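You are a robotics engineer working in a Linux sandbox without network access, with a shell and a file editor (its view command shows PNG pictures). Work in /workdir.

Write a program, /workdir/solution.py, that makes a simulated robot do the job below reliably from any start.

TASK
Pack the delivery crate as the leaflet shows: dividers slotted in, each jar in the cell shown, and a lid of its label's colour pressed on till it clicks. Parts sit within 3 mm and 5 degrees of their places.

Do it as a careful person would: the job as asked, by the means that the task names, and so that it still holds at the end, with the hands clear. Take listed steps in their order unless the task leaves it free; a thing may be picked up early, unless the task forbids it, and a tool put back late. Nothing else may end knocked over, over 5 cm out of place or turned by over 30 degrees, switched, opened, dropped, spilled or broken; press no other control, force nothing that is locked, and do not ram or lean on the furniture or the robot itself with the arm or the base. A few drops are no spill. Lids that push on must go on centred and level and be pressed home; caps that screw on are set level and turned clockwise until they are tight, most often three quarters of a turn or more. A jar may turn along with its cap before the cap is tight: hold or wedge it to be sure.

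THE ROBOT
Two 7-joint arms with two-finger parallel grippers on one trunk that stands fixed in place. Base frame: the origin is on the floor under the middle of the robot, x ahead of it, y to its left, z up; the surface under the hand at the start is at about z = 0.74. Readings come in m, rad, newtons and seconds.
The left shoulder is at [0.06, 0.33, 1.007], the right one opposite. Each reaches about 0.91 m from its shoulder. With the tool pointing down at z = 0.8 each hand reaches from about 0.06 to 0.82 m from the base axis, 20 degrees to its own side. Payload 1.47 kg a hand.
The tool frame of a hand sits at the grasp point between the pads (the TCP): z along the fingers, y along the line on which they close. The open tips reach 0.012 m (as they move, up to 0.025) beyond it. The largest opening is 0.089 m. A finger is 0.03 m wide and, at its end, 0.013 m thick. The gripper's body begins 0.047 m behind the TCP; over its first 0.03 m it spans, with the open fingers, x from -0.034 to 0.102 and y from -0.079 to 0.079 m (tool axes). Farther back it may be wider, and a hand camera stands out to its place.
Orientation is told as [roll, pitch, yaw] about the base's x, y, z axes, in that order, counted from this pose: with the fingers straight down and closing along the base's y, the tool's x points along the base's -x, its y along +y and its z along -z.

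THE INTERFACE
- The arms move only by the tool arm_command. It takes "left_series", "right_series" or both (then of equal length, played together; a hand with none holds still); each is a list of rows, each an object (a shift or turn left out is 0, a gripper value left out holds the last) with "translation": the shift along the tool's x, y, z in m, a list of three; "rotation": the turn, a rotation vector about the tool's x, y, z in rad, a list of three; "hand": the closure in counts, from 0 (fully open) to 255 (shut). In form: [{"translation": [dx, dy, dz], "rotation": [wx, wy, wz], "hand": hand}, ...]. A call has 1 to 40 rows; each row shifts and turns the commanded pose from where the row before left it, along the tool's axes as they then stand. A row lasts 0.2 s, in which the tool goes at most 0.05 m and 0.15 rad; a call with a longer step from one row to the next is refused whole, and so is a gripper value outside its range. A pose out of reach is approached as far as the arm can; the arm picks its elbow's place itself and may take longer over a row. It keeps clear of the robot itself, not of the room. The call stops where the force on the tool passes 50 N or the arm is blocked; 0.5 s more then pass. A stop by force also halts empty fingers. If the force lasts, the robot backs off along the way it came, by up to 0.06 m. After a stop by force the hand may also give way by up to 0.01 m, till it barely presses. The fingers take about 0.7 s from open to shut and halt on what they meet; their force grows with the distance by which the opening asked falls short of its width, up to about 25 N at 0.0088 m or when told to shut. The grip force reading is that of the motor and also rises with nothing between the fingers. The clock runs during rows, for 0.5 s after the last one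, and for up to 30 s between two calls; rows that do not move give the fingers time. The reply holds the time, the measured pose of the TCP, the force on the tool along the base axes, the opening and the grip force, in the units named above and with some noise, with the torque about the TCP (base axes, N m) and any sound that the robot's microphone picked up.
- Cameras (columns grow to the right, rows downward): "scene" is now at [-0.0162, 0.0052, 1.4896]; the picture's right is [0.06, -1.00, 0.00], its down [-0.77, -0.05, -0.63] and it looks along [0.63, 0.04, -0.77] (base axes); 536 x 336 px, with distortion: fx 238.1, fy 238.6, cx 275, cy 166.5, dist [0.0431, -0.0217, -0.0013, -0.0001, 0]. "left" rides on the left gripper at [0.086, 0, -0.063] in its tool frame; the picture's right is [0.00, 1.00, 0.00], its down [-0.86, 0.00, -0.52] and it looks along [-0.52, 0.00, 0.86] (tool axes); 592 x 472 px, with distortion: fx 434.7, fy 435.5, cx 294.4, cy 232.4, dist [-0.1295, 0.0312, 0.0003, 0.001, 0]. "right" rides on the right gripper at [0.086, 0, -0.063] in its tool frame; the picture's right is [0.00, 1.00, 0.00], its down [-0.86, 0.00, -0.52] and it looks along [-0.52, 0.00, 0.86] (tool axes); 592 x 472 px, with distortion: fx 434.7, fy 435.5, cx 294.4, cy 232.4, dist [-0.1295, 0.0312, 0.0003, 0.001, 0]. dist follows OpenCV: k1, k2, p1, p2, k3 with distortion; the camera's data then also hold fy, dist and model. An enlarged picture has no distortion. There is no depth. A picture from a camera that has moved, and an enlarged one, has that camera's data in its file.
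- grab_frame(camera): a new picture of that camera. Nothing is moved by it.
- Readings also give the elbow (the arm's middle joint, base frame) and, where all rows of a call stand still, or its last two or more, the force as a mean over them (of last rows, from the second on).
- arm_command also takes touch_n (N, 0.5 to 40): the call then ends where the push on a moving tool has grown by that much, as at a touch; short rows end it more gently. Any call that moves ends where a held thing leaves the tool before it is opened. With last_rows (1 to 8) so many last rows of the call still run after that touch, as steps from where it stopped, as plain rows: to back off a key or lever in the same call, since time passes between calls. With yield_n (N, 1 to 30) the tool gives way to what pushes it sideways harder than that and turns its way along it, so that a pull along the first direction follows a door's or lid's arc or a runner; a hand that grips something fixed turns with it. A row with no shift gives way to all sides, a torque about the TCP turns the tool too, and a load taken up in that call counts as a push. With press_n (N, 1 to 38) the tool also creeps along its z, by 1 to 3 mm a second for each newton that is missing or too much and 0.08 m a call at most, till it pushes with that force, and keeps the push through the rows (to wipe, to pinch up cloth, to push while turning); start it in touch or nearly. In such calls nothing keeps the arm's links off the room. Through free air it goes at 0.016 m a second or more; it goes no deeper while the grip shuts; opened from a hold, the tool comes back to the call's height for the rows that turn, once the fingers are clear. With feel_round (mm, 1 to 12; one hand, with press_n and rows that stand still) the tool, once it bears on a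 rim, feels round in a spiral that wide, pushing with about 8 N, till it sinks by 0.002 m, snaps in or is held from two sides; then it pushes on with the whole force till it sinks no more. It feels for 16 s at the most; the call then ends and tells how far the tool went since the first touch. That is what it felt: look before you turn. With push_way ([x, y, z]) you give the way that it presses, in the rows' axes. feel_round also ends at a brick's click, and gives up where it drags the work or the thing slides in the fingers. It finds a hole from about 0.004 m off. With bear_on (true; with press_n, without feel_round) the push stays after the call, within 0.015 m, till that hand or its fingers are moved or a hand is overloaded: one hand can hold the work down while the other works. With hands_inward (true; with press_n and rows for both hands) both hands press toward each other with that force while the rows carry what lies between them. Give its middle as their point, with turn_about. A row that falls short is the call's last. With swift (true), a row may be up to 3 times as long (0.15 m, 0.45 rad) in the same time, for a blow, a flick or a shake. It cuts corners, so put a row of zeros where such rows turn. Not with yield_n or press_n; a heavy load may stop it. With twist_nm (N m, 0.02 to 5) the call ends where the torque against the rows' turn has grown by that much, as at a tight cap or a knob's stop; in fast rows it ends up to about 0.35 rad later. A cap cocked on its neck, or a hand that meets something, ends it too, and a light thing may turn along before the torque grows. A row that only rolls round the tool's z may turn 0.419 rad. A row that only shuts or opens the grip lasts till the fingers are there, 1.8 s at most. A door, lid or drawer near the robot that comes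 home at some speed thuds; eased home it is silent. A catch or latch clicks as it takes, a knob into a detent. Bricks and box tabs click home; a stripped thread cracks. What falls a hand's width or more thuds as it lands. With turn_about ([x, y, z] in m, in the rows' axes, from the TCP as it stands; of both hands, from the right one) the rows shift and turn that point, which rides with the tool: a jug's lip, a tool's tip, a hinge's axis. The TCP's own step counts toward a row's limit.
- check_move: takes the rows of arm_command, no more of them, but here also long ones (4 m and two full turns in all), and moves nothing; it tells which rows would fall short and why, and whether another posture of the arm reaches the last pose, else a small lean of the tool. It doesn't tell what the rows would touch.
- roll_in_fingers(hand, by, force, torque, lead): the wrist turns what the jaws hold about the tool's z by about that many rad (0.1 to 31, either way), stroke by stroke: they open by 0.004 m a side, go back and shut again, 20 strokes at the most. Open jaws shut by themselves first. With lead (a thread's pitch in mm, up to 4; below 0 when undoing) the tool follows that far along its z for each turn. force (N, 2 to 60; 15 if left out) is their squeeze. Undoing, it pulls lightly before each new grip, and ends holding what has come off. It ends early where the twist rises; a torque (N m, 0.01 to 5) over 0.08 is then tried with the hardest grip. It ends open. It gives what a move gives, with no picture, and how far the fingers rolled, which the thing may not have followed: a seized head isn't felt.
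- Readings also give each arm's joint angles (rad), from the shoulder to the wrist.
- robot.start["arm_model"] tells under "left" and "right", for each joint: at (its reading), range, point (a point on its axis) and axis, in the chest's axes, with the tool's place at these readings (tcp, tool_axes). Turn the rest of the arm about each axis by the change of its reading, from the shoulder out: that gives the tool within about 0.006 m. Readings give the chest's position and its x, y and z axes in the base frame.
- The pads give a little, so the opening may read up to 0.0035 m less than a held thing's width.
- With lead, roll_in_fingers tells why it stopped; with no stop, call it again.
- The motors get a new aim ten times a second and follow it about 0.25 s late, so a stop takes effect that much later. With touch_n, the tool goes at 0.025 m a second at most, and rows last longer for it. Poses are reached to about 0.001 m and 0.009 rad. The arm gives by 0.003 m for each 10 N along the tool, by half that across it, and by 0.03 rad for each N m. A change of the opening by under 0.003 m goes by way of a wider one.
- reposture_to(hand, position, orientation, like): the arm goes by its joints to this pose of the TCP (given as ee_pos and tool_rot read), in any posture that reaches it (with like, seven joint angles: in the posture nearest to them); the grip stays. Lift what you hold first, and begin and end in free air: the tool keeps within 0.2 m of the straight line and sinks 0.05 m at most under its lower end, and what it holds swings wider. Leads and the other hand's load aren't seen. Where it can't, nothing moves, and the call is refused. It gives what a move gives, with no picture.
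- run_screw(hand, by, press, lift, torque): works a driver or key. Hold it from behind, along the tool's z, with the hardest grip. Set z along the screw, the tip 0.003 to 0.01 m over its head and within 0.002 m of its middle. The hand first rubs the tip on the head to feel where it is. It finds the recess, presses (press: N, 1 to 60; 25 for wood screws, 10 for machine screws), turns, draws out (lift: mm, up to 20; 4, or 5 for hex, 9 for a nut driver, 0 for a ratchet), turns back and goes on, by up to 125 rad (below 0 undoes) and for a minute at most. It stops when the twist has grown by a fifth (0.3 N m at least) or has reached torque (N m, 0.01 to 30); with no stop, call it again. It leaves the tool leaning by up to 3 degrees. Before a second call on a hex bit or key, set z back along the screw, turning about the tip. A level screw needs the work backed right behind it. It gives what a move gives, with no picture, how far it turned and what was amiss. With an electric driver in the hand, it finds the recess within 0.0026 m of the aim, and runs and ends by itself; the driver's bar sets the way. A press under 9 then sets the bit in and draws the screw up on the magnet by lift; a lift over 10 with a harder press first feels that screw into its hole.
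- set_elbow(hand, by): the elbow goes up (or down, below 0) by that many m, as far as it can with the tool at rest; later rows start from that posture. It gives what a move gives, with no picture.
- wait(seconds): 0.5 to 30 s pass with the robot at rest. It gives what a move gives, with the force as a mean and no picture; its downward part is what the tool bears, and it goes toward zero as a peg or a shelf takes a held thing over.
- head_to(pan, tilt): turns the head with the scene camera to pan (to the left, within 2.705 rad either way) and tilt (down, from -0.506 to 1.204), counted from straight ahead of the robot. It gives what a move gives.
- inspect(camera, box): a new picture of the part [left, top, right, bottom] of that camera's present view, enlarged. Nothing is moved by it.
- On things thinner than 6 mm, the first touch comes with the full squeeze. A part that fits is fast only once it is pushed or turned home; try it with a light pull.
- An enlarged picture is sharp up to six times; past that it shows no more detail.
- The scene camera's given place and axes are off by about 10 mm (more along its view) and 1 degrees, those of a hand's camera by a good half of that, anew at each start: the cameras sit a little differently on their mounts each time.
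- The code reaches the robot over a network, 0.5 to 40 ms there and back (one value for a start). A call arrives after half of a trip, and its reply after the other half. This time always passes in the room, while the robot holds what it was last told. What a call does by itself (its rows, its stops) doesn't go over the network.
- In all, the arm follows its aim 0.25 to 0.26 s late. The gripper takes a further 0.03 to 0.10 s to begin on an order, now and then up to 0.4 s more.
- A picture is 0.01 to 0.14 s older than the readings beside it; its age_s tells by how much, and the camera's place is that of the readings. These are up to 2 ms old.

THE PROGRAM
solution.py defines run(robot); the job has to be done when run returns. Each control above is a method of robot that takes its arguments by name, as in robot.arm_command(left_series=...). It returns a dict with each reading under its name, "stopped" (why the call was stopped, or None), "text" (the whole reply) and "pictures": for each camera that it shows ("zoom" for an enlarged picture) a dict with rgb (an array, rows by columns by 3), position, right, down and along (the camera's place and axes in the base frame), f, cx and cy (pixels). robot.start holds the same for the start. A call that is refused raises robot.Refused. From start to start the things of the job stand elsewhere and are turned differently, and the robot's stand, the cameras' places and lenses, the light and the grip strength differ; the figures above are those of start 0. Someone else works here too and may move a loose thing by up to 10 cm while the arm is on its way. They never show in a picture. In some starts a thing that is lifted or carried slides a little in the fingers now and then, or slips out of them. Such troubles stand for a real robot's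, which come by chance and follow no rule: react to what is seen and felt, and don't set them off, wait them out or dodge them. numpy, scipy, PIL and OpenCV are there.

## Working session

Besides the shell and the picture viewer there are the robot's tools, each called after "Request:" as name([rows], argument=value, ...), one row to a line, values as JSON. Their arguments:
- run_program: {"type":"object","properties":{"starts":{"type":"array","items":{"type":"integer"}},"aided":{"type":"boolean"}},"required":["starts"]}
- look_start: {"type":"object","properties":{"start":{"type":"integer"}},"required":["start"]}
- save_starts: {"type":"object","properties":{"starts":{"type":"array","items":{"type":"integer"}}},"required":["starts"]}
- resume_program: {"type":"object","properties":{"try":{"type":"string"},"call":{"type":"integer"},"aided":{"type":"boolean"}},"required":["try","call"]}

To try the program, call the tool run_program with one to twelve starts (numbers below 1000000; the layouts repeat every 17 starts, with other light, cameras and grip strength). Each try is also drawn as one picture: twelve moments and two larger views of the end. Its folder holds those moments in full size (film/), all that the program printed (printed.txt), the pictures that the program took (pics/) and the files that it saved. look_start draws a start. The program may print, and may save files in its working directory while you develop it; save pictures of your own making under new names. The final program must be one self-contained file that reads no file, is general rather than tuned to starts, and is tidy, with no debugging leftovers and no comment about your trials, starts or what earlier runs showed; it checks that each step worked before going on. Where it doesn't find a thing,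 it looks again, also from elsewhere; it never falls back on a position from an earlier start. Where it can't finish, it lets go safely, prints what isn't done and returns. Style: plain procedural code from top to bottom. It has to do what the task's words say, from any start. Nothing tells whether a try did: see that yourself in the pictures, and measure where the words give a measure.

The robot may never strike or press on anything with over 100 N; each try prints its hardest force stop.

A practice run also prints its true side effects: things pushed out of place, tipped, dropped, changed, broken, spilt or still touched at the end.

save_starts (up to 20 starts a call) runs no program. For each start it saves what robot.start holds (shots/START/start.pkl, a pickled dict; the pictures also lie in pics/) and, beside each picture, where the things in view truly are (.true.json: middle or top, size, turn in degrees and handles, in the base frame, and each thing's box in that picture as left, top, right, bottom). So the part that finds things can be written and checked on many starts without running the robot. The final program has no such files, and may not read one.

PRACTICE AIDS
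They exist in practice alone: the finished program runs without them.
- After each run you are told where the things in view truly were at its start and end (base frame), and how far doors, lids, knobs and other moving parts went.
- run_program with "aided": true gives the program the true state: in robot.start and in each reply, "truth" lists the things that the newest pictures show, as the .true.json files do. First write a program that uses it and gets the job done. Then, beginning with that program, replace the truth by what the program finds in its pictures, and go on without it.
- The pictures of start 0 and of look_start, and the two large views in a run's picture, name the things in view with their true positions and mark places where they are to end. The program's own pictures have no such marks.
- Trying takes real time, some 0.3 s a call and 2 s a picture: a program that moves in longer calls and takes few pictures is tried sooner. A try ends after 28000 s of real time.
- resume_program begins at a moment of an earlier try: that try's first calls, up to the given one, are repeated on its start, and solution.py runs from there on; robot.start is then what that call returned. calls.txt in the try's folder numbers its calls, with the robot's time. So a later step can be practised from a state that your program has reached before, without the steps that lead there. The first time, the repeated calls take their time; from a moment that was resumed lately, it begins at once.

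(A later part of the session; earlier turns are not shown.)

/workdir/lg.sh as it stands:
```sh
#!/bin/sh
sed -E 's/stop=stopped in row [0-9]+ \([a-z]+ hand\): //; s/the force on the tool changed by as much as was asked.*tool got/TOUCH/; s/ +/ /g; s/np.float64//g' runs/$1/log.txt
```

Request:
run_program(starts=[685,687,689,691,693,681,682,684,692,694,695,696])

```text
start 685: the program ran to its end; ended at 1307 s after 660 calls; force stops 0; side effects: none; picture: runs/026_start685/film.png
truly, at the start (base frame, m): delivery crate middle [0.467, 0.04, 0.759], turned -88.0 degrees; long divider middle [0.587, 0.051, 0.767], turned -87.0 degrees; short divider middle [0.623, 0.053, 0.767], turned -87.0 degrees; short divider middle [0.659, 0.055, 0.767], turned -87.0 degrees; short divider middle [0.695, 0.057, 0.767], turned -87.0 degrees; yellow label jar middle [0.82, 0.325, 0.779], turned -124.0 degrees; red label jar middle [0.521, 0.364, 0.783], turned -99.0 degrees; green label jar middle [0.77, 0.139, 0.779], turned 91.0 degrees; blue label jar middle [0.643, 0.347, 0.783], turned 88.0 degrees; green label jar middle [0.457, 0.462, 0.783], turned -66.0 degrees; yellow label jar middle [0.593, 0.451, 0.783], turned -176.0 degrees; blue label jar middle [0.55, 0.26, 0.783], turned 74.0 degrees; red label jar middle [0.685, 0.564, 0.779], turned -26.0 degrees; yellow jar lid middle [0.429, -0.191, 0.751], turned -67.0 degrees; red jar lid middle [0.759, -0.116, 0.747], turned -30.0 degrees; green jar lid middle [0.494, -0.453, 0.747], turned -137.0 degrees
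truly, at the end (base frame, m): delivery crate middle [0.467, 0.04, 0.759], turned -88.0 degrees; long divider middle [0.467, 0.04, 0.769], turned -88.0 degrees; short divider middle [0.464, 0.11, 0.769], turned 2.0 degrees; short divider middle [0.467, 0.04, 0.769], turned 2.0 degrees; short divider middle [0.469, -0.03, 0.769], turned 2.0 degrees; yellow label jar middle [0.432, 0.074, 0.787], turned -82.0 degrees; red label jar middle [0.501, 0.078, 0.787], turned -98.0 degrees; green label jar middle [0.427, 0.145, 0.787], turned 159.0 degrees; blue label jar middle [0.434, 0.005, 0.787], turned 0.0 degrees; green label jar middle [0.504, 0.007, 0.787], turned -65.0 degrees; yellow label jar middle [0.498, 0.147, 0.787], turned -174.0 degrees; blue label jar middle [0.506, -0.063, 0.787], turned 77.0 degrees; red label jar middle [0.435, -0.065, 0.787], turned -24.0 degrees; yellow jar lid middle [0.498, 0.147, 0.822], turned -103.0 degrees; red jar lid middle [0.435, -0.065, 0.822], turned -29.0 degrees; green jar lid middle [0.427, 0.145, 0.822], turned -135.0 degrees
The crate is packed.

start 687: the program ran to its end; ended at 1389 s after 709 calls; force stops 0; side effects: none; picture: runs/026_start687/film.png
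truly, at the start (base frame, m): delivery crate middle [0.525, 0.043, 0.759], turned -96.0 degrees; long divider middle [0.646, 0.05, 0.767], turned -90.0 degrees; short divider middle [0.682, 0.05, 0.767], turned -90.0 degrees; short divider middle [0.718, 0.05, 0.767], turned -90.0 degrees; short divider middle [0.754, 0.05, 0.767], turned -90.0 degrees; yellow label jar middle [0.819, 0.318, 0.779], turned -162.0 degrees; red label jar middle [0.461, 0.461, 0.783], turned -42.0 degrees; green label jar middle [0.73, 0.183, 0.779], turned 95.0 degrees; blue label jar middle [0.699, 0.474, 0.783], turned -140.0 degrees; green label jar middle [0.555, 0.488, 0.783], turned 109.0 degrees; yellow label jar middle [0.609, 0.393, 0.783], turned 38.0 degrees; blue label jar middle [0.463, 0.296, 0.783], turned -47.0 degrees; red label jar middle [0.484, 0.383, 0.783], turned -89.0 degrees; yellow jar lid middle [0.521, -0.259, 0.751], turned -64.0 degrees; red jar lid middle [0.666, -0.161, 0.751], turned 71.0 degrees; green jar lid middle [0.757, -0.102, 0.747], turned 36.0 degrees
truly, at the end (base frame, m): delivery crate middle [0.525, 0.043, 0.759], turned -96.0 degrees; long divider middle [0.525, 0.043, 0.769], turned -96.0 degrees; short divider middle [0.532, 0.112, 0.769], turned -5.0 degrees; short divider middle [0.525, 0.043, 0.769], turned -5.0 degrees; short divider middle [0.519, -0.027, 0.769], turned 175.0 degrees; yellow label jar middle [0.493, 0.08, 0.787], turned -124.0 degrees; red label jar middle [0.565, 0.074, 0.787], turned -45.0 degrees; green label jar middle [0.5, 0.152, 0.787], turned 89.0 degrees; blue label jar middle [0.487, 0.012, 0.787], turned -146.0 degrees; green label jar middle [0.557, 0.004, 0.787], turned 103.0 degrees; yellow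 label jar middle [0.57, 0.143, 0.787], turned 32.0 degrees; blue label jar middle [0.55, -0.066, 0.787], turned -75.0 degrees; red label jar middle [0.479, -0.059, 0.787], turned -86.0 degrees; yellow jar lid middle [0.493, 0.08, 0.822], turned -69.0 degrees; red jar lid middle [0.565, 0.074, 0.822], turned 72.0 degrees; green jar lid middle [0.5, 0.152, 0.822], turned 12.0 degrees
The crate is packed.

start 689: the program ran to its end; ended at 1799 s after 844 calls; force stops 0; side effects: none; picture: runs/026_start689/film.png
truly, at the start (base frame, m): delivery crate middle [0.518, -0.059, 0.759], turned -90.0 degrees; long divider middle [0.646, -0.05, 0.767], turned -90.0 degrees; short divider middle [0.682, -0.05, 0.767], turned -90.0 degrees; short divider middle [0.718, -0.05, 0.767], turned -90.0 degrees; short divider middle [0.754, -0.05, 0.767], turned -90.0 degrees; yellow label jar middle [0.686, 0.365, 0.783], turned -139.0 degrees; red label jar middle [0.5, 0.349, 0.783], turned -90.0 degrees; green label jar middle [0.506, 0.445, 0.779], turned -161.0 degrees; blue label jar middle [0.656, 0.278, 0.783], turned 24.0 degrees; green label jar middle [0.81, 0.206, 0.779], turned -3.0 degrees; yellow label jar middle [0.737, 0.083, 0.779], turned 134.0 degrees; blue label jar middle [0.614, 0.159, 0.783], turned -143.0 degrees; red label jar middle [0.576, 0.336, 0.783], turned 174.0 degrees; yellow jar lid middle [0.584, -0.463, 0.751], turned -17.0 degrees; red jar lid middle [0.813, -0.273, 0.747], turned 176.0 degrees; green jar lid middle [0.729, -0.199, 0.747], turned 150.0 degrees
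truly, at the end (base frame, m): delivery crate middle [0.518, -0.059, 0.759], turned -90.0 degrees; long divider middle [0.518, -0.059, 0.769], turned -89.0 degrees; short divider middle [0.517, 0.011, 0.769], turned -180.0 degrees; short divider middle [0.517, -0.058, 0.769], turned -180.0 degrees; short divider middle [0.519, -0.129, 0.769], turned -180.0 degrees; yellow label jar middle [0.553, 0.047, 0.787], turned -142.0 degrees; red label jar middle [0.553, -0.024, 0.787], turned -89.0 degrees; green label jar middle [0.554, -0.094, 0.787], turned -161.0 degrees; blue label jar middle [0.484, -0.094, 0.787], turned 25.0 degrees; green label jar middle [0.481, 0.046, 0.787], turned 49.0 degrees; yellow label jar middle [0.483, -0.023, 0.787], turned 123.0 degrees; blue label jar middle [0.553, -0.163, 0.787], turned -142.0 degrees; red label jar middle [0.483, -0.163, 0.787], turned 179.0 degrees; yellow jar lid middle [0.553, 0.047, 0.822], turned -23.0 degrees; red jar lid middle [0.483, -0.163, 0.822], turned 116.0 degrees; green jar lid middle [0.554, -0.094, 0.822], turned 150.0 degrees
The crate is packed.

start 691: the program ran to its end; ended at 1413 s after 726 calls; force stops 0; side effects: none; picture: runs/026_start691/film.png
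truly, at the start (base frame, m): delivery crate middle [0.484, 0.035, 0.759], turned -91.0 degrees; long divider middle [0.596, 0.05, 0.767], turned -90.0 degrees; short divider middle [0.632, 0.05, 0.767], turned -90.0 degrees; short divider middle [0.668, 0.05, 0.767], turned -90.0 degrees; short divider middle [0.704, 0.05, 0.767], turned -90.0 degrees; yellow label jar middle [0.633, 0.564, 0.779], turned -29.0 degrees; red label jar middle [0.442, 0.432, 0.783], turned -124.0 degrees; green label jar middle [0.54, 0.444, 0.783], turned -170.0 degrees; blue label jar middle [0.431, 0.276, 0.783], turned -61.0 degrees; green label jar middle [0.655, 0.35, 0.783], turned 119.0 degrees; yellow label jar middle [0.448, 0.579, 0.779], turned -68.0 degrees; blue label jar middle [0.548, 0.353, 0.783], turned -147.0 degrees; red label jar middle [0.64, 0.437, 0.783], turned -79.0 degrees; yellow jar lid middle [0.442, -0.255, 0.751], turned -17.0 degrees; red jar lid middle [0.628, -0.481, 0.747], turned -110.0 degrees; green jar lid middle [0.643, -0.181, 0.751], turned -44.0 degrees
truly, at the end (base frame, m): delivery crate middle [0.484, 0.035, 0.759], turned -91.0 degrees; long divider middle [0.485, 0.034, 0.769], turned -91.0 degrees; short divider middle [0.486, 0.105, 0.769], turned 0.0 degrees; short divider middle [0.485, 0.034, 0.769], turned -1.0 degrees; short divider middle [0.484, -0.036, 0.769], turned -1.0 degrees; yellow label jar middle [0.449, 0.07, 0.787], turned -30.0 degrees; red label jar middle [0.521, 0.07, 0.787], turned -125.0 degrees; green label jar middle [0.52, 0.0, 0.787], turned -170.0 degrees; blue label jar middle [0.518, -0.071, 0.787], turned -61.0 degrees; green label jar middle [0.45, 0.14, 0.787], turned 118.0 degrees; yellow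 label jar middle [0.521, 0.14, 0.787], turned -69.0 degrees; blue label jar middle [0.449, 0.001, 0.787], turned -148.0 degrees; red label jar middle [0.448, -0.07, 0.787], turned -79.0 degrees; yellow jar lid middle [0.521, 0.14, 0.822], turned -9.0 degrees; red jar lid middle [0.521, 0.07, 0.822], turned -96.0 degrees; green jar lid middle [0.52, 0.0, 0.822], turned -44.0 degrees
The crate is packed.

start 693: the program ran to its end; ended at 1703 s after 871 calls; force stops 0; side effects: none; picture: runs/026_start693/film.png
truly, at the start (base frame, m): delivery crate middle [0.448, -0.062, 0.759], turned -88.0 degrees; long divider middle [0.6, -0.044, 0.767], turned -99.0 degrees; short divider middle [0.635, -0.05, 0.767], turned -99.0 degrees; short divider middle [0.671, -0.056, 0.767], turned -99.0 degrees; short divider middle [0.706, -0.062, 0.767], turned -99.0 degrees; yellow label jar middle [0.672, 0.356, 0.783], turned -130.0 degrees; red label jar middle [0.449, 0.348, 0.783], turned -38.0 degrees; green label jar middle [0.632, 0.157, 0.783], turned 178.0 degrees; blue label jar middle [0.488, 0.183, 0.783], turned 141.0 degrees; green label jar middle [0.564, 0.29, 0.783], turned 137.0 degrees; yellow label jar middle [0.676, 0.252, 0.783], turned -67.0 degrees; blue label jar middle [0.627, 0.473, 0.779], turned -16.0 degrees; red label jar middle [0.477, 0.259, 0.783], turned -92.0 degrees; yellow jar lid middle [0.536, -0.374, 0.751], turned 9.0 degrees; red jar lid middle [0.77, -0.198, 0.747], turned -91.0 degrees; green jar lid middle [0.635, -0.261, 0.751], turned 82.0 degrees
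truly, at the end (base frame, m): delivery crate middle [0.448, -0.062, 0.759], turned -88.0 degrees; long divider middle [0.448, -0.062, 0.769], turned -88.0 degrees; short divider middle [0.445, 0.008, 0.769], turned -178.0 degrees; short divider middle [0.448, -0.062, 0.769], turned -178.0 degrees; short divider middle [0.451, -0.133, 0.769], turned -178.0 degrees; yellow label jar middle [0.479, 0.044, 0.787], turned -127.0 degrees; red label jar middle [0.481, -0.027, 0.787], turned -36.0 degrees; green label jar middle [0.409, 0.041, 0.787], turned 90.0 degrees; blue label jar middle [0.486, -0.165, 0.787], turned 143.0 degrees; green label jar middle [0.484, -0.097, 0.787], turned 142.0 degrees; yellow label jar middle [0.412, -0.029, 0.787], turned -64.0 degrees; blue label jar middle [0.415, -0.098, 0.787], turned -13.0 degrees; red label jar middle [0.415, -0.169, 0.787], turned -82.0 degrees; yellow jar lid middle [0.479, 0.044, 0.822], turned 12.0 degrees; red jar lid middle [0.415, -0.169, 0.822], turned -171.0 degrees; green jar lid middle [0.409, 0.041, 0.822], turned 39.0 degrees
The crate is packed.

start 681: the program ran to its end; ended at 1725 s after 801 calls; force stops 0; side effects: none; picture: runs/026_start681/film.png
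truly, at the start (base frame, m): delivery crate middle [0.52, -0.05, 0.759], turned -90.0 degrees; long divider middle [0.638, -0.045, 0.767], turned -93.0 degrees; short divider middle [0.674, -0.047, 0.767], turned -93.0 degrees; short divider middle [0.71, -0.049, 0.767], turned -93.0 degrees; short divider middle [0.746, -0.051, 0.767], turned -93.0 degrees; yellow label jar middle [0.737, 0.171, 0.783], turned 13.0 degrees; red label jar middle [0.48, 0.343, 0.783], turned -117.0 degrees; green label jar middle [0.812, 0.011, 0.779], turned -168.0 degrees; blue label jar middle [0.469, 0.185, 0.783], turned 88.0 degrees; green label jar middle [0.684, 0.277, 0.783], turned -101.0 degrees; yellow label jar middle [0.7, 0.368, 0.783], turned 126.0 degrees; blue label jar middle [0.51, 0.48, 0.779], turned 140.0 degrees; red label jar middle [0.685, 0.473, 0.779], turned -23.0 degrees; yellow jar lid middle [0.494, -0.432, 0.751], turned -85.0 degrees; red jar lid middle [0.747, -0.186, 0.747], turned 57.0 degrees; green jar lid middle [0.726, -0.4, 0.751], turned 27.0 degrees
truly, at the end (base frame, m): delivery crate middle [0.52, -0.05, 0.759], turned -90.0 degrees; long divider middle [0.52, -0.05, 0.769], turned -90.0 degrees; short divider middle [0.521, 0.02, 0.769], turned -180.0 degrees; short divider middle [0.521, -0.05, 0.769], turned -180.0 degrees; short divider middle [0.521, -0.12, 0.769], turned 180.0 degrees; yellow label jar middle [0.485, -0.014, 0.787], turned 102.0 degrees; red label jar middle [0.555, -0.014, 0.787], turned -116.0 degrees; green label jar middle [0.485, 0.054, 0.787], turned -168.0 degrees; blue label jar middle [0.556, -0.155, 0.787], turned 8.0 degrees; green label jar middle [0.555, -0.084, 0.787], turned -101.0 degrees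; yellow label jar middle [0.555, 0.056, 0.787], turned 126.0 degrees; blue label jar middle [0.485, -0.084, 0.787], turned 141.0 degrees; red label jar middle [0.486, -0.154, 0.787], turned -23.0 degrees; yellow jar lid middle [0.555, 0.056, 0.822], turned -78.0 degrees; red jar lid middle [0.486, -0.154, 0.822], turned 56.0 degrees; green jar lid middle [0.555, -0.084, 0.822], turned 58.0 degrees
The crate is packed.

start 682: the program ran to its end; ended at 1580 s after 805 calls; force stops 0; side effects: none; picture: runs/026_start682/film.png
truly, at the start (base frame, m): delivery crate middle [0.509, -0.009, 0.759], turned -91.0 degrees; long divider middle [0.64, 0.012, 0.767], turned -83.0 degrees; short divider middle [0.676, 0.017, 0.767], turned -83.0 degrees; short divider middle [0.712, 0.021, 0.767], turned -83.0 degrees; short divider middle [0.747, 0.026, 0.767], turned -83.0 degrees; yellow label jar middle [0.597, 0.4, 0.783], turned 58.0 degrees; red label jar middle [0.69, 0.401, 0.783], turned 93.0 degrees; green label jar middle [0.916, 0.236, 0.779], turned 174.0 degrees; blue label jar middle [0.496, 0.219, 0.783], turned -4.0 degrees; green label jar middle [0.453, 0.478, 0.779], turned 57.0 degrees; yellow label jar middle [0.7, 0.315, 0.783], turned -65.0 degrees; blue label jar middle [0.6, 0.231, 0.783], turned -115.0 degrees; red label jar middle [0.522, 0.312, 0.783], turned 92.0 degrees; yellow jar lid middle [0.5, -0.315, 0.751], turned -90.0 degrees; red jar lid middle [0.603, -0.234, 0.751], turned -138.0 degrees; green jar lid middle [0.718, -0.512, 0.747], turned -25.0 degrees
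truly, at the end (base frame, m): delivery crate middle [0.509, -0.009, 0.759], turned -91.0 degrees; long divider middle [0.509, -0.009, 0.769], turned -91.0 degrees; short divider middle [0.509, 0.06, 0.769], turned -1.0 degrees; short divider middle [0.508, -0.009, 0.769], turned -1.0 degrees; short divider middle [0.507, -0.08, 0.769], turned -1.0 degrees; yellow label jar middle [0.546, 0.096, 0.787], turned 57.0 degrees; red label jar middle [0.473, -0.113, 0.787], turned 122.0 degrees; green label jar middle [0.475, 0.097, 0.787], turned 174.0 degrees; blue label jar middle [0.543, -0.114, 0.787], turned 26.0 degrees; green label jar middle [0.543, -0.044, 0.787], turned 55.0 degrees; yellow label jar middle [0.475, 0.027, 0.787], turned -66.0 degrees; blue label jar middle [0.473, -0.044, 0.787], turned 154.0 degrees; red label jar middle [0.544, 0.027, 0.787], turned 92.0 degrees; yellow jar lid middle [0.546, 0.096, 0.822], turned -75.0 degrees; red jar lid middle [0.544, 0.027, 0.822], turned -131.0 degrees; green jar lid middle [0.475, 0.097, 0.822], turned -25.0 degrees
The crate is packed.

start 684: the program ran to its end; ended at 1538 s after 790 calls; force stops 0; side effects: none; picture: runs/026_start684/film.png
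truly, at the start (base frame, m): delivery crate middle [0.52, -0.05, 0.759], turned -90.0 degrees; long divider middle [0.637, -0.04, 0.767], turned -89.0 degrees; short divider middle [0.673, -0.039, 0.767], turned -89.0 degrees; short divider middle [0.709, -0.039, 0.767], turned -89.0 degrees; short divider middle [0.745, -0.038, 0.767], turned -89.0 degrees; yellow label jar middle [0.715, 0.476, 0.779], turned 48.0 degrees; red label jar middle [0.493, 0.366, 0.783], turned 89.0 degrees; green label jar middle [0.716, 0.261, 0.783], turned -93.0 degrees; blue label jar middle [0.526, 0.16, 0.783], turned 148.0 degrees; green label jar middle [0.587, 0.31, 0.783], turned -162.0 degrees; yellow label jar middle [0.814, 0.094, 0.779], turned 74.0 degrees; blue label jar middle [0.611, 0.159, 0.783], turned -56.0 degrees; red label jar middle [0.5, 0.265, 0.783], turned -90.0 degrees; yellow jar lid middle [0.503, -0.352, 0.751], turned 143.0 degrees; red jar lid middle [0.761, -0.183, 0.747], turned 109.0 degrees; green jar lid middle [0.665, -0.275, 0.751], turned 40.0 degrees
truly, at the end (base frame, m): delivery crate middle [0.52, -0.05, 0.759], turned -90.0 degrees; long divider middle [0.52, -0.05, 0.769], turned -90.0 degrees; short divider middle [0.52, 0.02, 0.769], turned 0.0 degrees; short divider middle [0.519, -0.049, 0.769], turned -180.0 degrees; short divider middle [0.519, -0.12, 0.769], turned 180.0 degrees; yellow label jar middle [0.556, 0.055, 0.787], turned 51.0 degrees; red label jar middle [0.555, -0.015, 0.787], turned 90.0 degrees; green label jar middle [0.486, 0.056, 0.787], turned -98.0 degrees; blue label jar middle [0.555, -0.154, 0.787], turned 148.0 degrees; green label jar middle [0.554, -0.084, 0.787], turned 172.0 degrees;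 yellow label jar middle [0.484, -0.015, 0.787], turned 75.0 degrees; blue label jar middle [0.485, -0.086, 0.787], turned -147.0 degrees; red label jar middle [0.485, -0.154, 0.787], turned -83.0 degrees; yellow jar lid middle [0.556, 0.055, 0.822], turned 159.0 degrees; red jar lid middle [0.485, -0.154, 0.822], turned 86.0 degrees; green jar lid middle [0.554, -0.084, 0.822], turned 39.0 degrees
The crate is packed.

start 692: the program ran to its end; ended at 2025 s after 959 calls; force stops 0; side effects: none; picture: runs/026_start692/film.png
truly, at the start (base frame, m): delivery crate middle [0.513, -0.054, 0.759], turned -91.0 degrees; long divider middle [0.644, -0.045, 0.767], turned -88.0 degrees; short divider middle [0.68, -0.044, 0.767], turned -88.0 degrees; short divider middle [0.716, -0.042, 0.767], turned -88.0 degrees; short divider middle [0.752, -0.041, 0.767], turned -88.0 degrees; yellow label jar middle [0.73, 0.453, 0.779], turned -1.0 degrees; red label jar middle [0.5, 0.327, 0.783], turned 32.0 degrees; green label jar middle [0.66, 0.175, 0.783], turned -166.0 degrees; blue label jar middle [0.488, 0.466, 0.779], turned -143.0 degrees; green label jar middle [0.741, 0.349, 0.783], turned 104.0 degrees; yellow label jar middle [0.477, 0.176, 0.783], turned 140.0 degrees; blue label jar middle [0.824, 0.14, 0.779], turned -9.0 degrees; red label jar middle [0.602, 0.272, 0.783], turned 178.0 degrees; yellow jar lid middle [0.571, -0.369, 0.751], turned 8.0 degrees; red jar lid middle [0.799, -0.192, 0.747], turned 51.0 degrees; green jar lid middle [0.472, -0.456, 0.751], turned 5.0 degrees
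truly, at the end (base frame, m): delivery crate middle [0.513, -0.054, 0.759], turned -91.0 degrees; long divider middle [0.513, -0.054, 0.769], turned -91.0 degrees; short divider middle [0.514, 0.017, 0.769], turned 179.0 degrees; short divider middle [0.513, -0.054, 0.769], turned 179.0 degrees; short divider middle [0.512, -0.123, 0.769], turned 179.0 degrees; yellow label jar middle [0.48, -0.018, 0.787], turned 87.0 degrees; red label jar middle [0.549, -0.018, 0.787], turned 31.0 degrees; green label jar middle [0.548, -0.089, 0.787], turned -168.0 degrees; blue label jar middle [0.547, -0.159, 0.787], turned -121.0 degrees; green label jar middle [0.48, 0.053, 0.787], turned 102.0 degrees; yellow label jar middle [0.55, 0.05, 0.787], turned 144.0 degrees; blue label jar middle [0.478, -0.089, 0.787], turned -13.0 degrees; red label jar middle [0.476, -0.158, 0.787], turned -153.0 degrees; yellow jar lid middle [0.48, -0.018, 0.822], turned 12.0 degrees; red jar lid middle [0.476, -0.158, 0.822], turned -32.0 degrees; green jar lid middle [0.48, 0.053, 0.822], turned 8.0 degrees
The crate is packed.

start 694: the program ran to its end; ended at 1835 s after 884 calls; force stops 0; side effects: none; picture: runs/026_start694/film.png
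truly, at the start (base frame, m): delivery crate middle [0.499, 0.017, 0.759], turned 89.0 degrees; long divider middle [0.638, 0.007, 0.767], turned -85.0 degrees; short divider middle [0.673, 0.01, 0.767], turned -85.0 degrees; short divider middle [0.709, 0.013, 0.767], turned -85.0 degrees; short divider middle [0.745, 0.016, 0.767], turned -85.0 degrees; yellow label jar middle [0.593, 0.347, 0.783], turned -163.0 degrees; red label jar middle [0.5, 0.399, 0.783], turned -90.0 degrees; green label jar middle [0.681, 0.209, 0.783], turned 163.0 degrees; blue label jar middle [0.737, 0.327, 0.783], turned 128.0 degrees; green label jar middle [0.596, 0.482, 0.779], turned 152.0 degrees; yellow label jar middle [0.76, 0.138, 0.779], turned -78.0 degrees; blue label jar middle [0.591, 0.218, 0.783], turned -64.0 degrees; red label jar middle [0.479, 0.28, 0.783], turned 66.0 degrees; yellow jar lid middle [0.5, -0.315, 0.751], turned -90.0 degrees; red jar lid middle [0.7, -0.231, 0.751], turned -90.0 degrees; green jar lid middle [0.646, -0.449, 0.752], turned 0.0 degrees
truly, at the end (base frame, m): delivery crate middle [0.499, 0.017, 0.759], turned 89.0 degrees; long divider middle [0.499, 0.017, 0.769], turned -91.0 degrees; short divider middle [0.498, -0.053, 0.769], turned -1.0 degrees; short divider middle [0.498, 0.017, 0.769], turned -1.0 degrees; short divider middle [0.5, 0.087, 0.769], turned -1.0 degrees; yellow label jar middle [0.463, -0.088, 0.787], turned -164.0 degrees; red label jar middle [0.535, 0.121, 0.787], turned -91.0 degrees; green label jar middle [0.533, -0.089, 0.787], turned 163.0 degrees; blue label jar middle [0.534, 0.052, 0.787], turned 127.0 degrees; green label jar middle [0.463, 0.053, 0.787], turned 151.0 degrees; yellow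 label jar middle [0.532, -0.018, 0.787], turned -78.0 degrees; blue label jar middle [0.465, 0.123, 0.787], turned -37.0 degrees; red label jar middle [0.464, -0.018, 0.787], turned 66.0 degrees; yellow jar lid middle [0.463, -0.088, 0.822], turned -76.0 degrees; red jar lid middle [0.464, -0.018, 0.822], turned -91.0 degrees; green jar lid middle [0.463, 0.053, 0.822], turned 16.0 degrees
The crate is packed.

start 695: the program ran to its end; ended at 2091 s after 1004 calls; force stops 0; side effects: none; picture: runs/026_start695/film.png
truly, at the start (base frame, m): delivery crate middle [0.494, -0.056, 0.759], turned -89.0 degrees; long divider middle [0.646, -0.05, 0.767], turned -90.0 degrees; short divider middle [0.682, -0.05, 0.767], turned -90.0 degrees; short divider middle [0.718, -0.05, 0.767], turned -90.0 degrees; short divider middle [0.754, -0.05, 0.767], turned -90.0 degrees; yellow label jar middle [0.6, 0.265, 0.783], turned -115.0 degrees; red label jar middle [0.479, 0.346, 0.783], turned 26.0 degrees; green label jar middle [0.67, 0.347, 0.783], turned 76.0 degrees; blue label jar middle [0.714, 0.083, 0.779], turned 140.0 degrees; green label jar middle [0.571, 0.362, 0.783], turned -178.0 degrees; yellow label jar middle [0.583, 0.485, 0.779], turned -76.0 degrees; blue label jar middle [0.6, 0.181, 0.783], turned -115.0 degrees; red label jar middle [0.505, 0.237, 0.783], turned 41.0 degrees; yellow jar lid middle [0.473, -0.437, 0.751], turned 8.0 degrees; red jar lid middle [0.769, -0.19, 0.747], turned 128.0 degrees; green jar lid middle [0.588, -0.295, 0.751], turned 40.0 degrees
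truly, at the end (base frame, m): delivery crate middle [0.495, -0.056, 0.759], turned -89.0 degrees; long divider middle [0.494, -0.056, 0.769], turned -89.0 degrees; short divider middle [0.494, 0.015, 0.769], turned -179.0 degrees; short divider middle [0.494, -0.055, 0.769], turned -179.0 degrees; short divider middle [0.495, -0.125, 0.769], turned -179.0 degrees; yellow label jar middle [0.46, -0.02, 0.787], turned -115.0 degrees; red label jar middle [0.529, -0.021, 0.787], turned 32.0 degrees; green label jar middle [0.459, 0.048, 0.787], turned 77.0 degrees; blue label jar middle [0.46, -0.092, 0.787], turned 145.0 degrees; green label jar middle [0.531, -0.09, 0.787], turned -178.0 degrees; yellow label jar middle [0.529, 0.051, 0.787], turned -76.0 degrees; blue label jar middle [0.531, -0.161, 0.787], turned 171.0 degrees; red label jar middle [0.46, -0.16, 0.787], turned 46.0 degrees; yellow jar lid middle [0.46, -0.02, 0.822], turned 46.0 degrees; red jar lid middle [0.46, -0.16, 0.822], turned 128.0 degrees; green jar lid middle [0.459, 0.048, 0.822], turned 40.0 degrees
The crate is packed.

start 696: the program ran to its end; ended at 1539 s after 813 calls; force stops 0; side effects: none; picture: runs/026_start696/film.png
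truly, at the start (base frame, m): delivery crate middle [0.453, -0.001, 0.759], turned -87.0 degrees; long divider middle [0.596, 0.0, 0.767], turned -90.0 degrees; short divider middle [0.632, 0.0, 0.767], turned -90.0 degrees; short divider middle [0.668, 0.0, 0.767], turned -90.0 degrees; short divider middle [0.704, 0.0, 0.767], turned -90.0 degrees; yellow label jar middle [0.638, 0.349, 0.783], turned 73.0 degrees; red label jar middle [0.412, 0.334, 0.783], turned -83.0 degrees; green label jar middle [0.646, 0.265, 0.783], turned -62.0 degrees; blue label jar middle [0.446, 0.255, 0.783], turned -112.0 degrees; green label jar middle [0.493, 0.362, 0.783], turned 172.0 degrees; yellow label jar middle [0.673, 0.15, 0.779], turned 140.0 degrees; blue label jar middle [0.559, 0.276, 0.783], turned -15.0 degrees; red label jar middle [0.609, 0.425, 0.783], turned -84.0 degrees; yellow jar lid middle [0.545, -0.311, 0.751], turned -93.0 degrees; red jar lid middle [0.755, -0.221, 0.747], turned -96.0 degrees; green jar lid middle [0.55, -0.231, 0.751], turned -90.0 degrees
truly, at the end (base frame, m): delivery crate middle [0.453, 0.0, 0.759], turned -87.0 degrees; long divider middle [0.453, 0.0, 0.769], turned -88.0 degrees; short divider middle [0.45, 0.07, 0.769], turned 2.0 degrees; short divider middle [0.454, 0.0, 0.769], turned 3.0 degrees; short divider middle [0.456, -0.07, 0.769], turned -177.0 degrees; yellow label jar middle [0.484, 0.107, 0.787], turned 76.0 degrees; red label jar middle [0.486, 0.036, 0.787], turned -81.0 degrees; green label jar middle [0.414, 0.103, 0.787], turned -60.0 degrees; blue label jar middle [0.491, -0.104, 0.787], turned -109.0 degrees; green label jar middle [0.49, -0.034, 0.787], turned 174.0 degrees; yellow label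 jar middle [0.418, 0.034, 0.787], turned 143.0 degrees; blue label jar middle [0.419, -0.037, 0.787], turned -13.0 degrees; red label jar middle [0.423, -0.107, 0.787], turned -74.0 degrees; yellow jar lid middle [0.418, 0.034, 0.822], turned -90.0 degrees; red jar lid middle [0.423, -0.107, 0.822], turned -62.0 degrees; green jar lid middle [0.414, 0.103, 0.822], turned -95.0 degrees
The crate is packed.
```

```bash
cd /workdir; for s in 685 687 689 691 693 681 682 684 692 694 695 696; do echo "== $s"; ./lg.sh 026_start$s | grep -E "TROUBLE|SLIP|shove |aside|meet |CRATE NOW|pin " | cut -c1-170; done
```

```text
== 685
 249.6 #121 SLIP short divider [660.06 55.44 815.85 0.13 -0.3 -86.8 ] the held thing left the tool; the commanded pose is now the measured one F=[-0.2, 1.1, 1.4] T=[-0.13
 249.6 #121 TROUBLE it slipped out of the fingers stopped in row 9 (left hand): the held thing left the tool; the commanded pose is now the measured one 
== 687
== 689
 920.3 #472 SLIP jar [575.83 334.11 850.58 0.08 0.16 0.15] the held thing left the tool; the commanded pose is now the measured one F=[-0.2, 0.2, 0.6] T=[-0.01, 0.03, -0.
 920.3 #472 TROUBLE it slipped out of the fingers stopped in row 10 (left hand): the held thing left the tool; the commanded pose is now the measured one snap
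1114.5 #558 SLIP jar [737.63 83.37 850.1 0.2 -0.2 0.25] the held thing left the tool; the commanded pose is now the measured one F=[0.1, -0.8, 0.0] T=[0.02, 0.0, 0.02] w=
1114.5 #558 TROUBLE it slipped out of the fingers stopped in row 11 (left hand): the held thing left the tool; the commanded pose is now the measured one snap
1319.3 #639 shove lid [ 464.88 -469.47 742.9 1.03 -0.5 0. ] [0.97 0.26 0. ] 0.023 right [ 418.15 -482.21 754.4 ] 8.537736462515939e-07
1466.5 #702 shove lid [ 712.48 -470.11 741.34 1.57 -1.84 0. ] [-0.26 0.97 0. ] 0.023 right [ 725.78 -516.7 756.55] 14.32394487827058
1646.1 #781 SLIP lid [ 812.03 -273.42 856.63 0.23 -0.24 -0.04] the held thing left the tool; the commanded pose is now the measured one F=[0.2, -0.1, 0.2] T=[-0.03, -0.04
1646.1 #781 TROUBLE it slipped out of the fingers stopped in row 11 (right hand): the held thing left the tool; the commanded pose is now the measured one snap
== 691
1055.3 #553 shove lid [ 420.05 -352.91 742.93 0.28 -0.6 -0. ] [0.87 0.5 0. ] 0.023 right [ 378.31 -377.49 754.43] 0.0
== 693
 453.4 #235 TROUBLE the jar is not where it was None 
== 681
 433.9 #218 TROUBLE the jar is not where it was None 
 505.8 #244 TROUBLE the jar is not where it was None 
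 575.7 #271 TROUBLE the jar is not to be found None 
1272.7 #600 aside [629.6 259.86 744. 0. 0. 0. ]
1552.5 #728 TROUBLE the lid is not where it was None snap
== 682
 417.4 #207 TROUBLE the jar is not where it was None 
1112.4 #563 aside [629.16 310.25 744. 0. 0. 0. ]
1240.8 #627 TROUBLE the lid catches on the jar's rim None 
1511.5 #765 TROUBLE the lid catches on the jar's rim None 
== 684
 772.5 #390 TROUBLE the lid catches on the jar's rim None 
 889.5 #455 TROUBLE the lid catches on the jar's rim None 
1074.2 #554 aside [570.37 260.08 744. 0. 0. 0. ]
1325.0 #683 TROUBLE the lid catches on the jar's rim None 
== 692
 438.5 #221 SLIP jar [487.02 465.28 851.98 0.16 0.16 0.11] the held thing left the tool; the commanded pose is now the measured one F=[-0.1, 0.1, 0.1] T=[-0.05, 0.0, 0.01
 438.5 #221 TROUBLE it slipped out of the fingers stopped in row 11 (left hand): the held thing left the tool; the commanded pose is now the measured one 
 778.9 #395 TROUBLE the lid catches on the jar's rim None 
1124.2 #580 aside [613.78 259.62 744. 0. 0. 0. ]
1341.2 #683 shove lid [ 471.36 -458.09 742.34 0.44 -0.02 0. ] [0.87 0.5 0. ] 0.023 right [ 429.62 -482.68 753.84] 1.4787793323740617e-06
1536.7 #776 shove lid [ 478.22 -264.29 742.36 2. 0.27 0. ] [ 0.71 -0.71 0. ] 0.023 left [ 444.34 -229.58 753.86] 0.0
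1591.3 #793 shove lid [ 479.98 -263.92 741.94 1.58 0.64 0.01] [ 0.71 -0.71 0. ] 0.023 left [ 446.1 -229.22 753.44] 0.0
1644.0 #809 shove lid [ 477.72 -263.63 742.52 2.51 0.45 -0. ] [ 0.71 -0.71 0. ] 0.023 left [ 443.84 -228.93 754.02] 0.0
1690.7 #822 shove lid [ 480.09 -264.46 742.18 1.47 1.03 0.02] [ 0.71 -0.71 0. ] 0.023 left [ 446.2 -229.76 753.68] 0.0
1722.8 #830 TROUBLE there is no way to grip the lid None snap
1812.4 #867 shove lid [ 478.22 -263.16 744.54 1.06 4.86 0. ] [ 0.5 -0.87 0. ] 0.023 right [ 454.59 -220.86 756.04] 0.0
== 694
 546.4 #288 TROUBLE the jar is not where it was None 
 809.0 #414 pin [ 578.07 -344.25 775.29] 51.566201561774086 18
1176.3 #553 TROUBLE the lid catches on the jar's rim None 
1742.2 #837 shove lid [ 470.78 -394.37 743. 0.28 -0.08 0. ] [0.97 0.26 0. ] 0.023 right [ 424.04 -407.12 754.5 ] 0.0
== 695
 455.5 #227 SLIP jar [ 534.73 -120.37 846.34 0.34 0.31 -0. ] the held thing left the tool; the commanded pose is now the measured one F=[-2.2, -0.4, -0.1] T=[0.15, -0.21,
 455.5 #227 TROUBLE it slipped out of the fingers stopped in row 10 (left hand): the held thing left the tool; the commanded pose is now the measured one 
 533.9 #262 TROUBLE the jar is not to be found None 
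 602.8 #285 shove jar [631.94 -32.56 772.8 116.72 -1.57 116.57] [-0.91 -0.4 0. ] 0.038 right [730.95 -13.21 765.37] 14.32394487827058
 671.3 #310 shove jar [599.28 -36.91 771.41 81.49 47.29 59.41] [-0.4 0.92 0. ] 0.023 right [ 661.85 -111.16 772.32] 0.0
 760.0 #343 meet left [519.79 16.16 941.79 100.75 -99.67 40.51] [ 520.52 -23.72 970.11 -107.19 84.23 40.1 ]
 990.6 #460 TROUBLE the lid is not where it was None 
1280.8 #602 TROUBLE the lid catches on the jar's rim None 
1690.1 #806 TROUBLE the lid catches on the jar's rim None 
1852.3 #892 shove lid [ 487.33 -257.43 741.88 1.48 -0.88 -0. ] [ 0.71 -0.71 0. ] 0.023 right [ 453.47 -222.71 757.1 ] 14.32394487827058
1916.8 #912 aside [ 570.01 -364.67 744. 0. 0. 0. ]
== 696
 511.6 #273 TROUBLE the jar is not where it was None 
```

View /workdir/runs/026_start695/film.png

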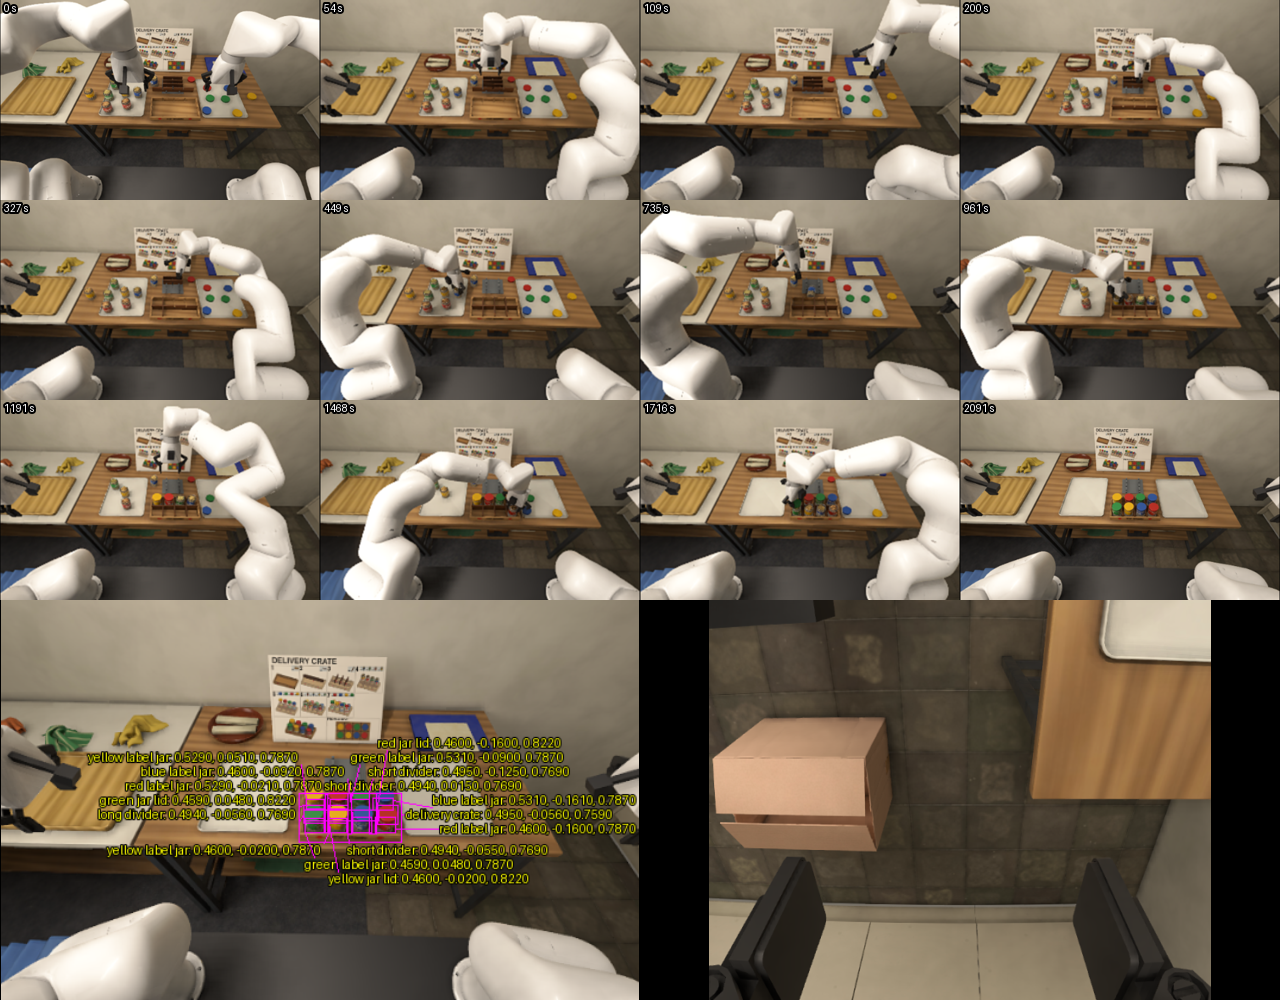

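```bash
cd /workdir; ./lg.sh 026_start692 | awk '$1>1500 && $1<1880' | cut -c1-220
```

```text
1506.0 #762 press [0. 0.] [-0.06 0.21 8.2 -0.08 0.15 0.11] .02, 0.02, -0.03] w=54.3 g=27 
1512.1 #765 press [0. 0.] [-0.36 0.41 -0.7 -0.08 0.15 0.11] w=54.3 g=27 {'heard': 'snap'}
1513.7 #766 press 12 [ 0.34 0.31 -1.1 ] 0.02, 0.01, 0.04] w=54.3 g=27 
1520.8 #772 crate [ 0.19 -0.01 0.01] [0.81 0.9 ]
1520.8 #772 thing lid [ 0.92 0.59 -0. 0. -0. -0. ] [0.84 0.97] z 816.0
1520.8 #772 PLACED lid yellow [-0.28 1.29 0.05 0. 0. ] 1.3 0.0
1535.2 #774 short [ 1.28 2.53 1.26 0.14 0.02 -0.1 ] [-0.089, 0.188, 0.382, 1.972, -0.18, 1.187, -0.407]
1536.7 #776 thing lid [4.22 0.71 0.36 2. 0.27 0. ] [0.79] z 742.4
1536.7 #776 tray [-0.43 -1.66 -0.06] [1.]
1536.7 #776 shove lid [ 478.22 -264.29 742.36 2. 0.27 0. ] [ 0.71 -0.71 0. ] 0.023 left [ 444.34 -229.58 753.86] 0.0
1556.9 #779 short [-3.01 -0.11 0.2 0.1 -0.09 0.24] [0.674, 0.89, 0.557, 1.042, -0.44, 1.316, -1.189]
1568.6 #784 from [-0.61 0.19 -0.5 ]
1570.6 #785 shoved [ 11.59 -11.51 1.4 ] stopped in row 7 (left hand): TOUCH
1584.0 #788 short [ 0.13 1.61 -4.43 -0.16 -0.24 -0.18] [-0.33, -0.616, -0.262, 2.339, -0.147, 1.403, -2.094]
1589.8 #791 short [ 2.08 -2.59 0.43 0.29 -0.01 -0.18] [0.091, -0.213, 0.209, 2.475, -0.194, 0.785, -1.922]
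1591.3 #793 moved [-4.2 5.33 -0.5 0.37 -1.28 -0.04] [0.85] [0.38] 0.00
1591.3 #793 thing lid [-5.95 8.08 -0.42 -0.42 0.37 0.02] [0.85] z 741.9
1591.3 #793 tray [ 1.85 0.66 -0.12] [1.]
1591.3 #793 shove lid [ 479.98 -263.92 741.94 1.58 0.64 0.01] [ 0.71 -0.71 0. ] 0.023 left [ 446.1 -229.22 753.44] 0.0
1606.8 #795 short [-1.62 3.71 -1.02 -0.13 0.11 0.12] [-0.314, -0.632, -0.255, 2.346, -0.154, 1.415, -2.07]
1623.6 #802 from [-0.27 0.12 0.03]
1625.4 #803 shoved [ 9.03 -10.28 1.73] stopped in row 6 (left hand): TOUCH
1639.3 #806 short [-0.57 3.81 -1.53 0.02 0.39 -0.18] [-0.34, -0.606, -0.253, 2.325, -0.148, 1.415, -2.101]
1644.0 #809 moved [-5.56 4.74 0.38 0.74 0.02 -0.01] [0.83] [0.07] 0.00
1644.0 #809 thing lid [-7.89 5.91 0.58 0.93 -0.19 -0.02] [0.83] z 742.5
1644.0 #809 tray [-1.95 -0.47 0.1 ] [1.]
1644.0 #809 shove lid [ 477.72 -263.63 742.52 2.51 0.45 -0. ] [ 0.71 -0.71 0. ] 0.023 left [ 443.84 -228.93 754.02] 0.0
1662.7 #812 short [-0.71 -3.97 3.24 -0.07 -0.09 -0.28] [0.679, 0.909, 0.567, 1.004, -0.452, 1.335, -1.197]
1673.9 #817 from [ 0.09 -0.47 0.54]
1676.2 #818 shoved [ 14.79 -14.77 1.54] stopped in row 9 (left hand): TOUCH
1690.7 #822 moved [-4.53 5.84 0.13 0.26 -0.22 -0.01] [0.9] [0.35] 0.00
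1690.7 #822 thing lid [-7.89 9.43 -0.35 -1.05 0.58 0.03] [0.9] z 742.2
1690.7 #822 tray [ 2.11 0.46 -0.11] [1.]
1690.7 #822 shove lid [ 480.09 -264.46 742.18 1.47 1.03 0.02] [ 0.71 -0.71 0. ] 0.023 left [ 446.2 -229.76 753.68] 0.0
1718.2 #828 from [-0.67 0.27 -0.31]
1719.9 #829 shoved [ 7.13 -8.53 0.89] stopped in row 6 (left hand): TOUCH
1722.8 #830 TROUBLE there is no way to grip the lid None snap
1730.6 #833 short [-2.47 3.01 -2.33 -0.1 -0.29 0.05] [-0.332, -0.621, -0.265, 2.337, -0.15, 1.408, -2.094]
1732.1 #835 crate [-0.22 0.24 0.06] [0.89]
1732.1 #836 tray left [606.96 263.85 740. 0. 0. -0.19] 1.00
1732.1 #837 tray right [ 605.93 -367.19 740. -0. -0. -0.26] 1.00
1740.8 #840 short [ 0.63 -5.47 3.89 -0.04 0.17 0.05] [-0.068, -0.059, 0.138, 1.862, 0.01, 1.34, -1.504]
1745.9 #844 short [-0.69 1.41 -3.51 0.36 0.18 -0.08] [0.068, 0.726, 0.157, 0.782, -0.108, 1.642, -1.395]
1755.4 #849 short [ 2.16 2.01 -1.37 0.12 0.11 0.14] [-0.061, -0.052, 0.127, 1.876, 0.007, 1.319, -1.508]
1764.6 #855 short [-2.75 -3.3 0.15 -0.13 0.01 -0.26] [-0.333, -0.62, -0.257, 2.334, -0.152, 1.414, -2.087]
1766.1 #856 found lid blue 0.92 [ 474. -265.]
1766.1 #856 found lid red 0.90 [ 798. -193.]
1766.1 #856 tray [-1.84 0.75 0.15] [0.51 0.85 0. 0.94 1. 0. 0. ]
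1766.1 #856 tray [-1.49 1.45 0.08] [1. 0. 0.99 0. 0. 0.79 1. ]
1766.1 #856 stray places lid [ 803. -350.] [ 467. -257.] [ 467. -257.] [ 481. -260.] [ 839. -569.] [ 891. -199.] [ 925. -238.] [ 490. -256.] [ 847. -565.] [ 484. -269.] [ 474. -265.]
1800.5 #859 short [-1.95 -2.8 1.05 0.13 0.32 0.1 ] [0.105, -0.368, 0.236, 2.367, -0.042, 1.073, -2.011]
1812.4 #867 tray [-0.46 0. -0.02] [0. 0. 0. 0. 0.68]
1812.4 #867 tray [-0.53 -0.02 -0.02] [0.62 0.98 0.73 1. 1. ]
1812.4 #867 stray lid [ 479.29 -263.37 757.29 -69.65 -161.53 0.81] [0.6 0.79 0.78 0.83 0.78] -0.10
1812.4 #867 stray lid [ 478.29 -263.12 744.52 5.75 0.63 133.3 ] [0.7 0.78 0.74 0.79 0.75] 0.35
1812.4 #867 stray lid [ 478.22 -263.16 744.54 1.06 4.86 0. ] [0.69 0.79 0.74 0.8 0.75] 0.35
1812.4 #867 stray lid [ 479.33 -263.36 757.35 -179.03 0.03 7.42] [0.63 0.8 0.8 0.85 0.75] -0.11
1812.4 #867 shove lid [ 478.22 -263.16 744.54 1.06 4.86 0. ] [ 0.5 -0.87 0. ] 0.023 right [ 454.59 -220.86 756.04] 0.0
1846.6 #872 from [0.15 0.39 0.74]
1849.3 #873 shoved [ 13.35 -21.71 1.34] stopped in row 11 (right hand): TOUCH
1861.5 #879 short [ 2.44 -2.03 -3.23 0.3 0.03 0.25] [-0.026, -0.33, 0.309, 2.346, -0.021, 1.04, -2.079]
1873.5 #887 tray [0.03 0. 0.08] [0. 0. 0. 0. 0.72]
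1873.5 #887 tray [-0.06 0.12 0.04] [0.02 0.95 0.69 1. 1. ]
1873.5 #887 stray lid [ 489.55 -280.24 757.57 -158.88 -77.85 6.02] [0.62 0.77 0.65 0.8 0.63] -0.08
1873.5 #887 stray lid [ 488.46 -279.93 744.62 2.99 3.83 52.22] [0.69 0.78 0.72 0.77 0.68] 0.35
1873.5 #887 stray lid [ 488.41 -279.98 744.62 0.49 5.15 0.02] [0.7 0.75 0.72 0.78 0.69] 0.35
1873.5 #887 stray lid [ 489.62 -280.21 757.64 -179.25 0.03 8.71] [0.63 0.74 0.64 0.81 0.62] -0.08
1873.5 #887 grasp lid blue right [ 488.41 -279.98 768.12] lean 0 yaw -225 room 1.5
```

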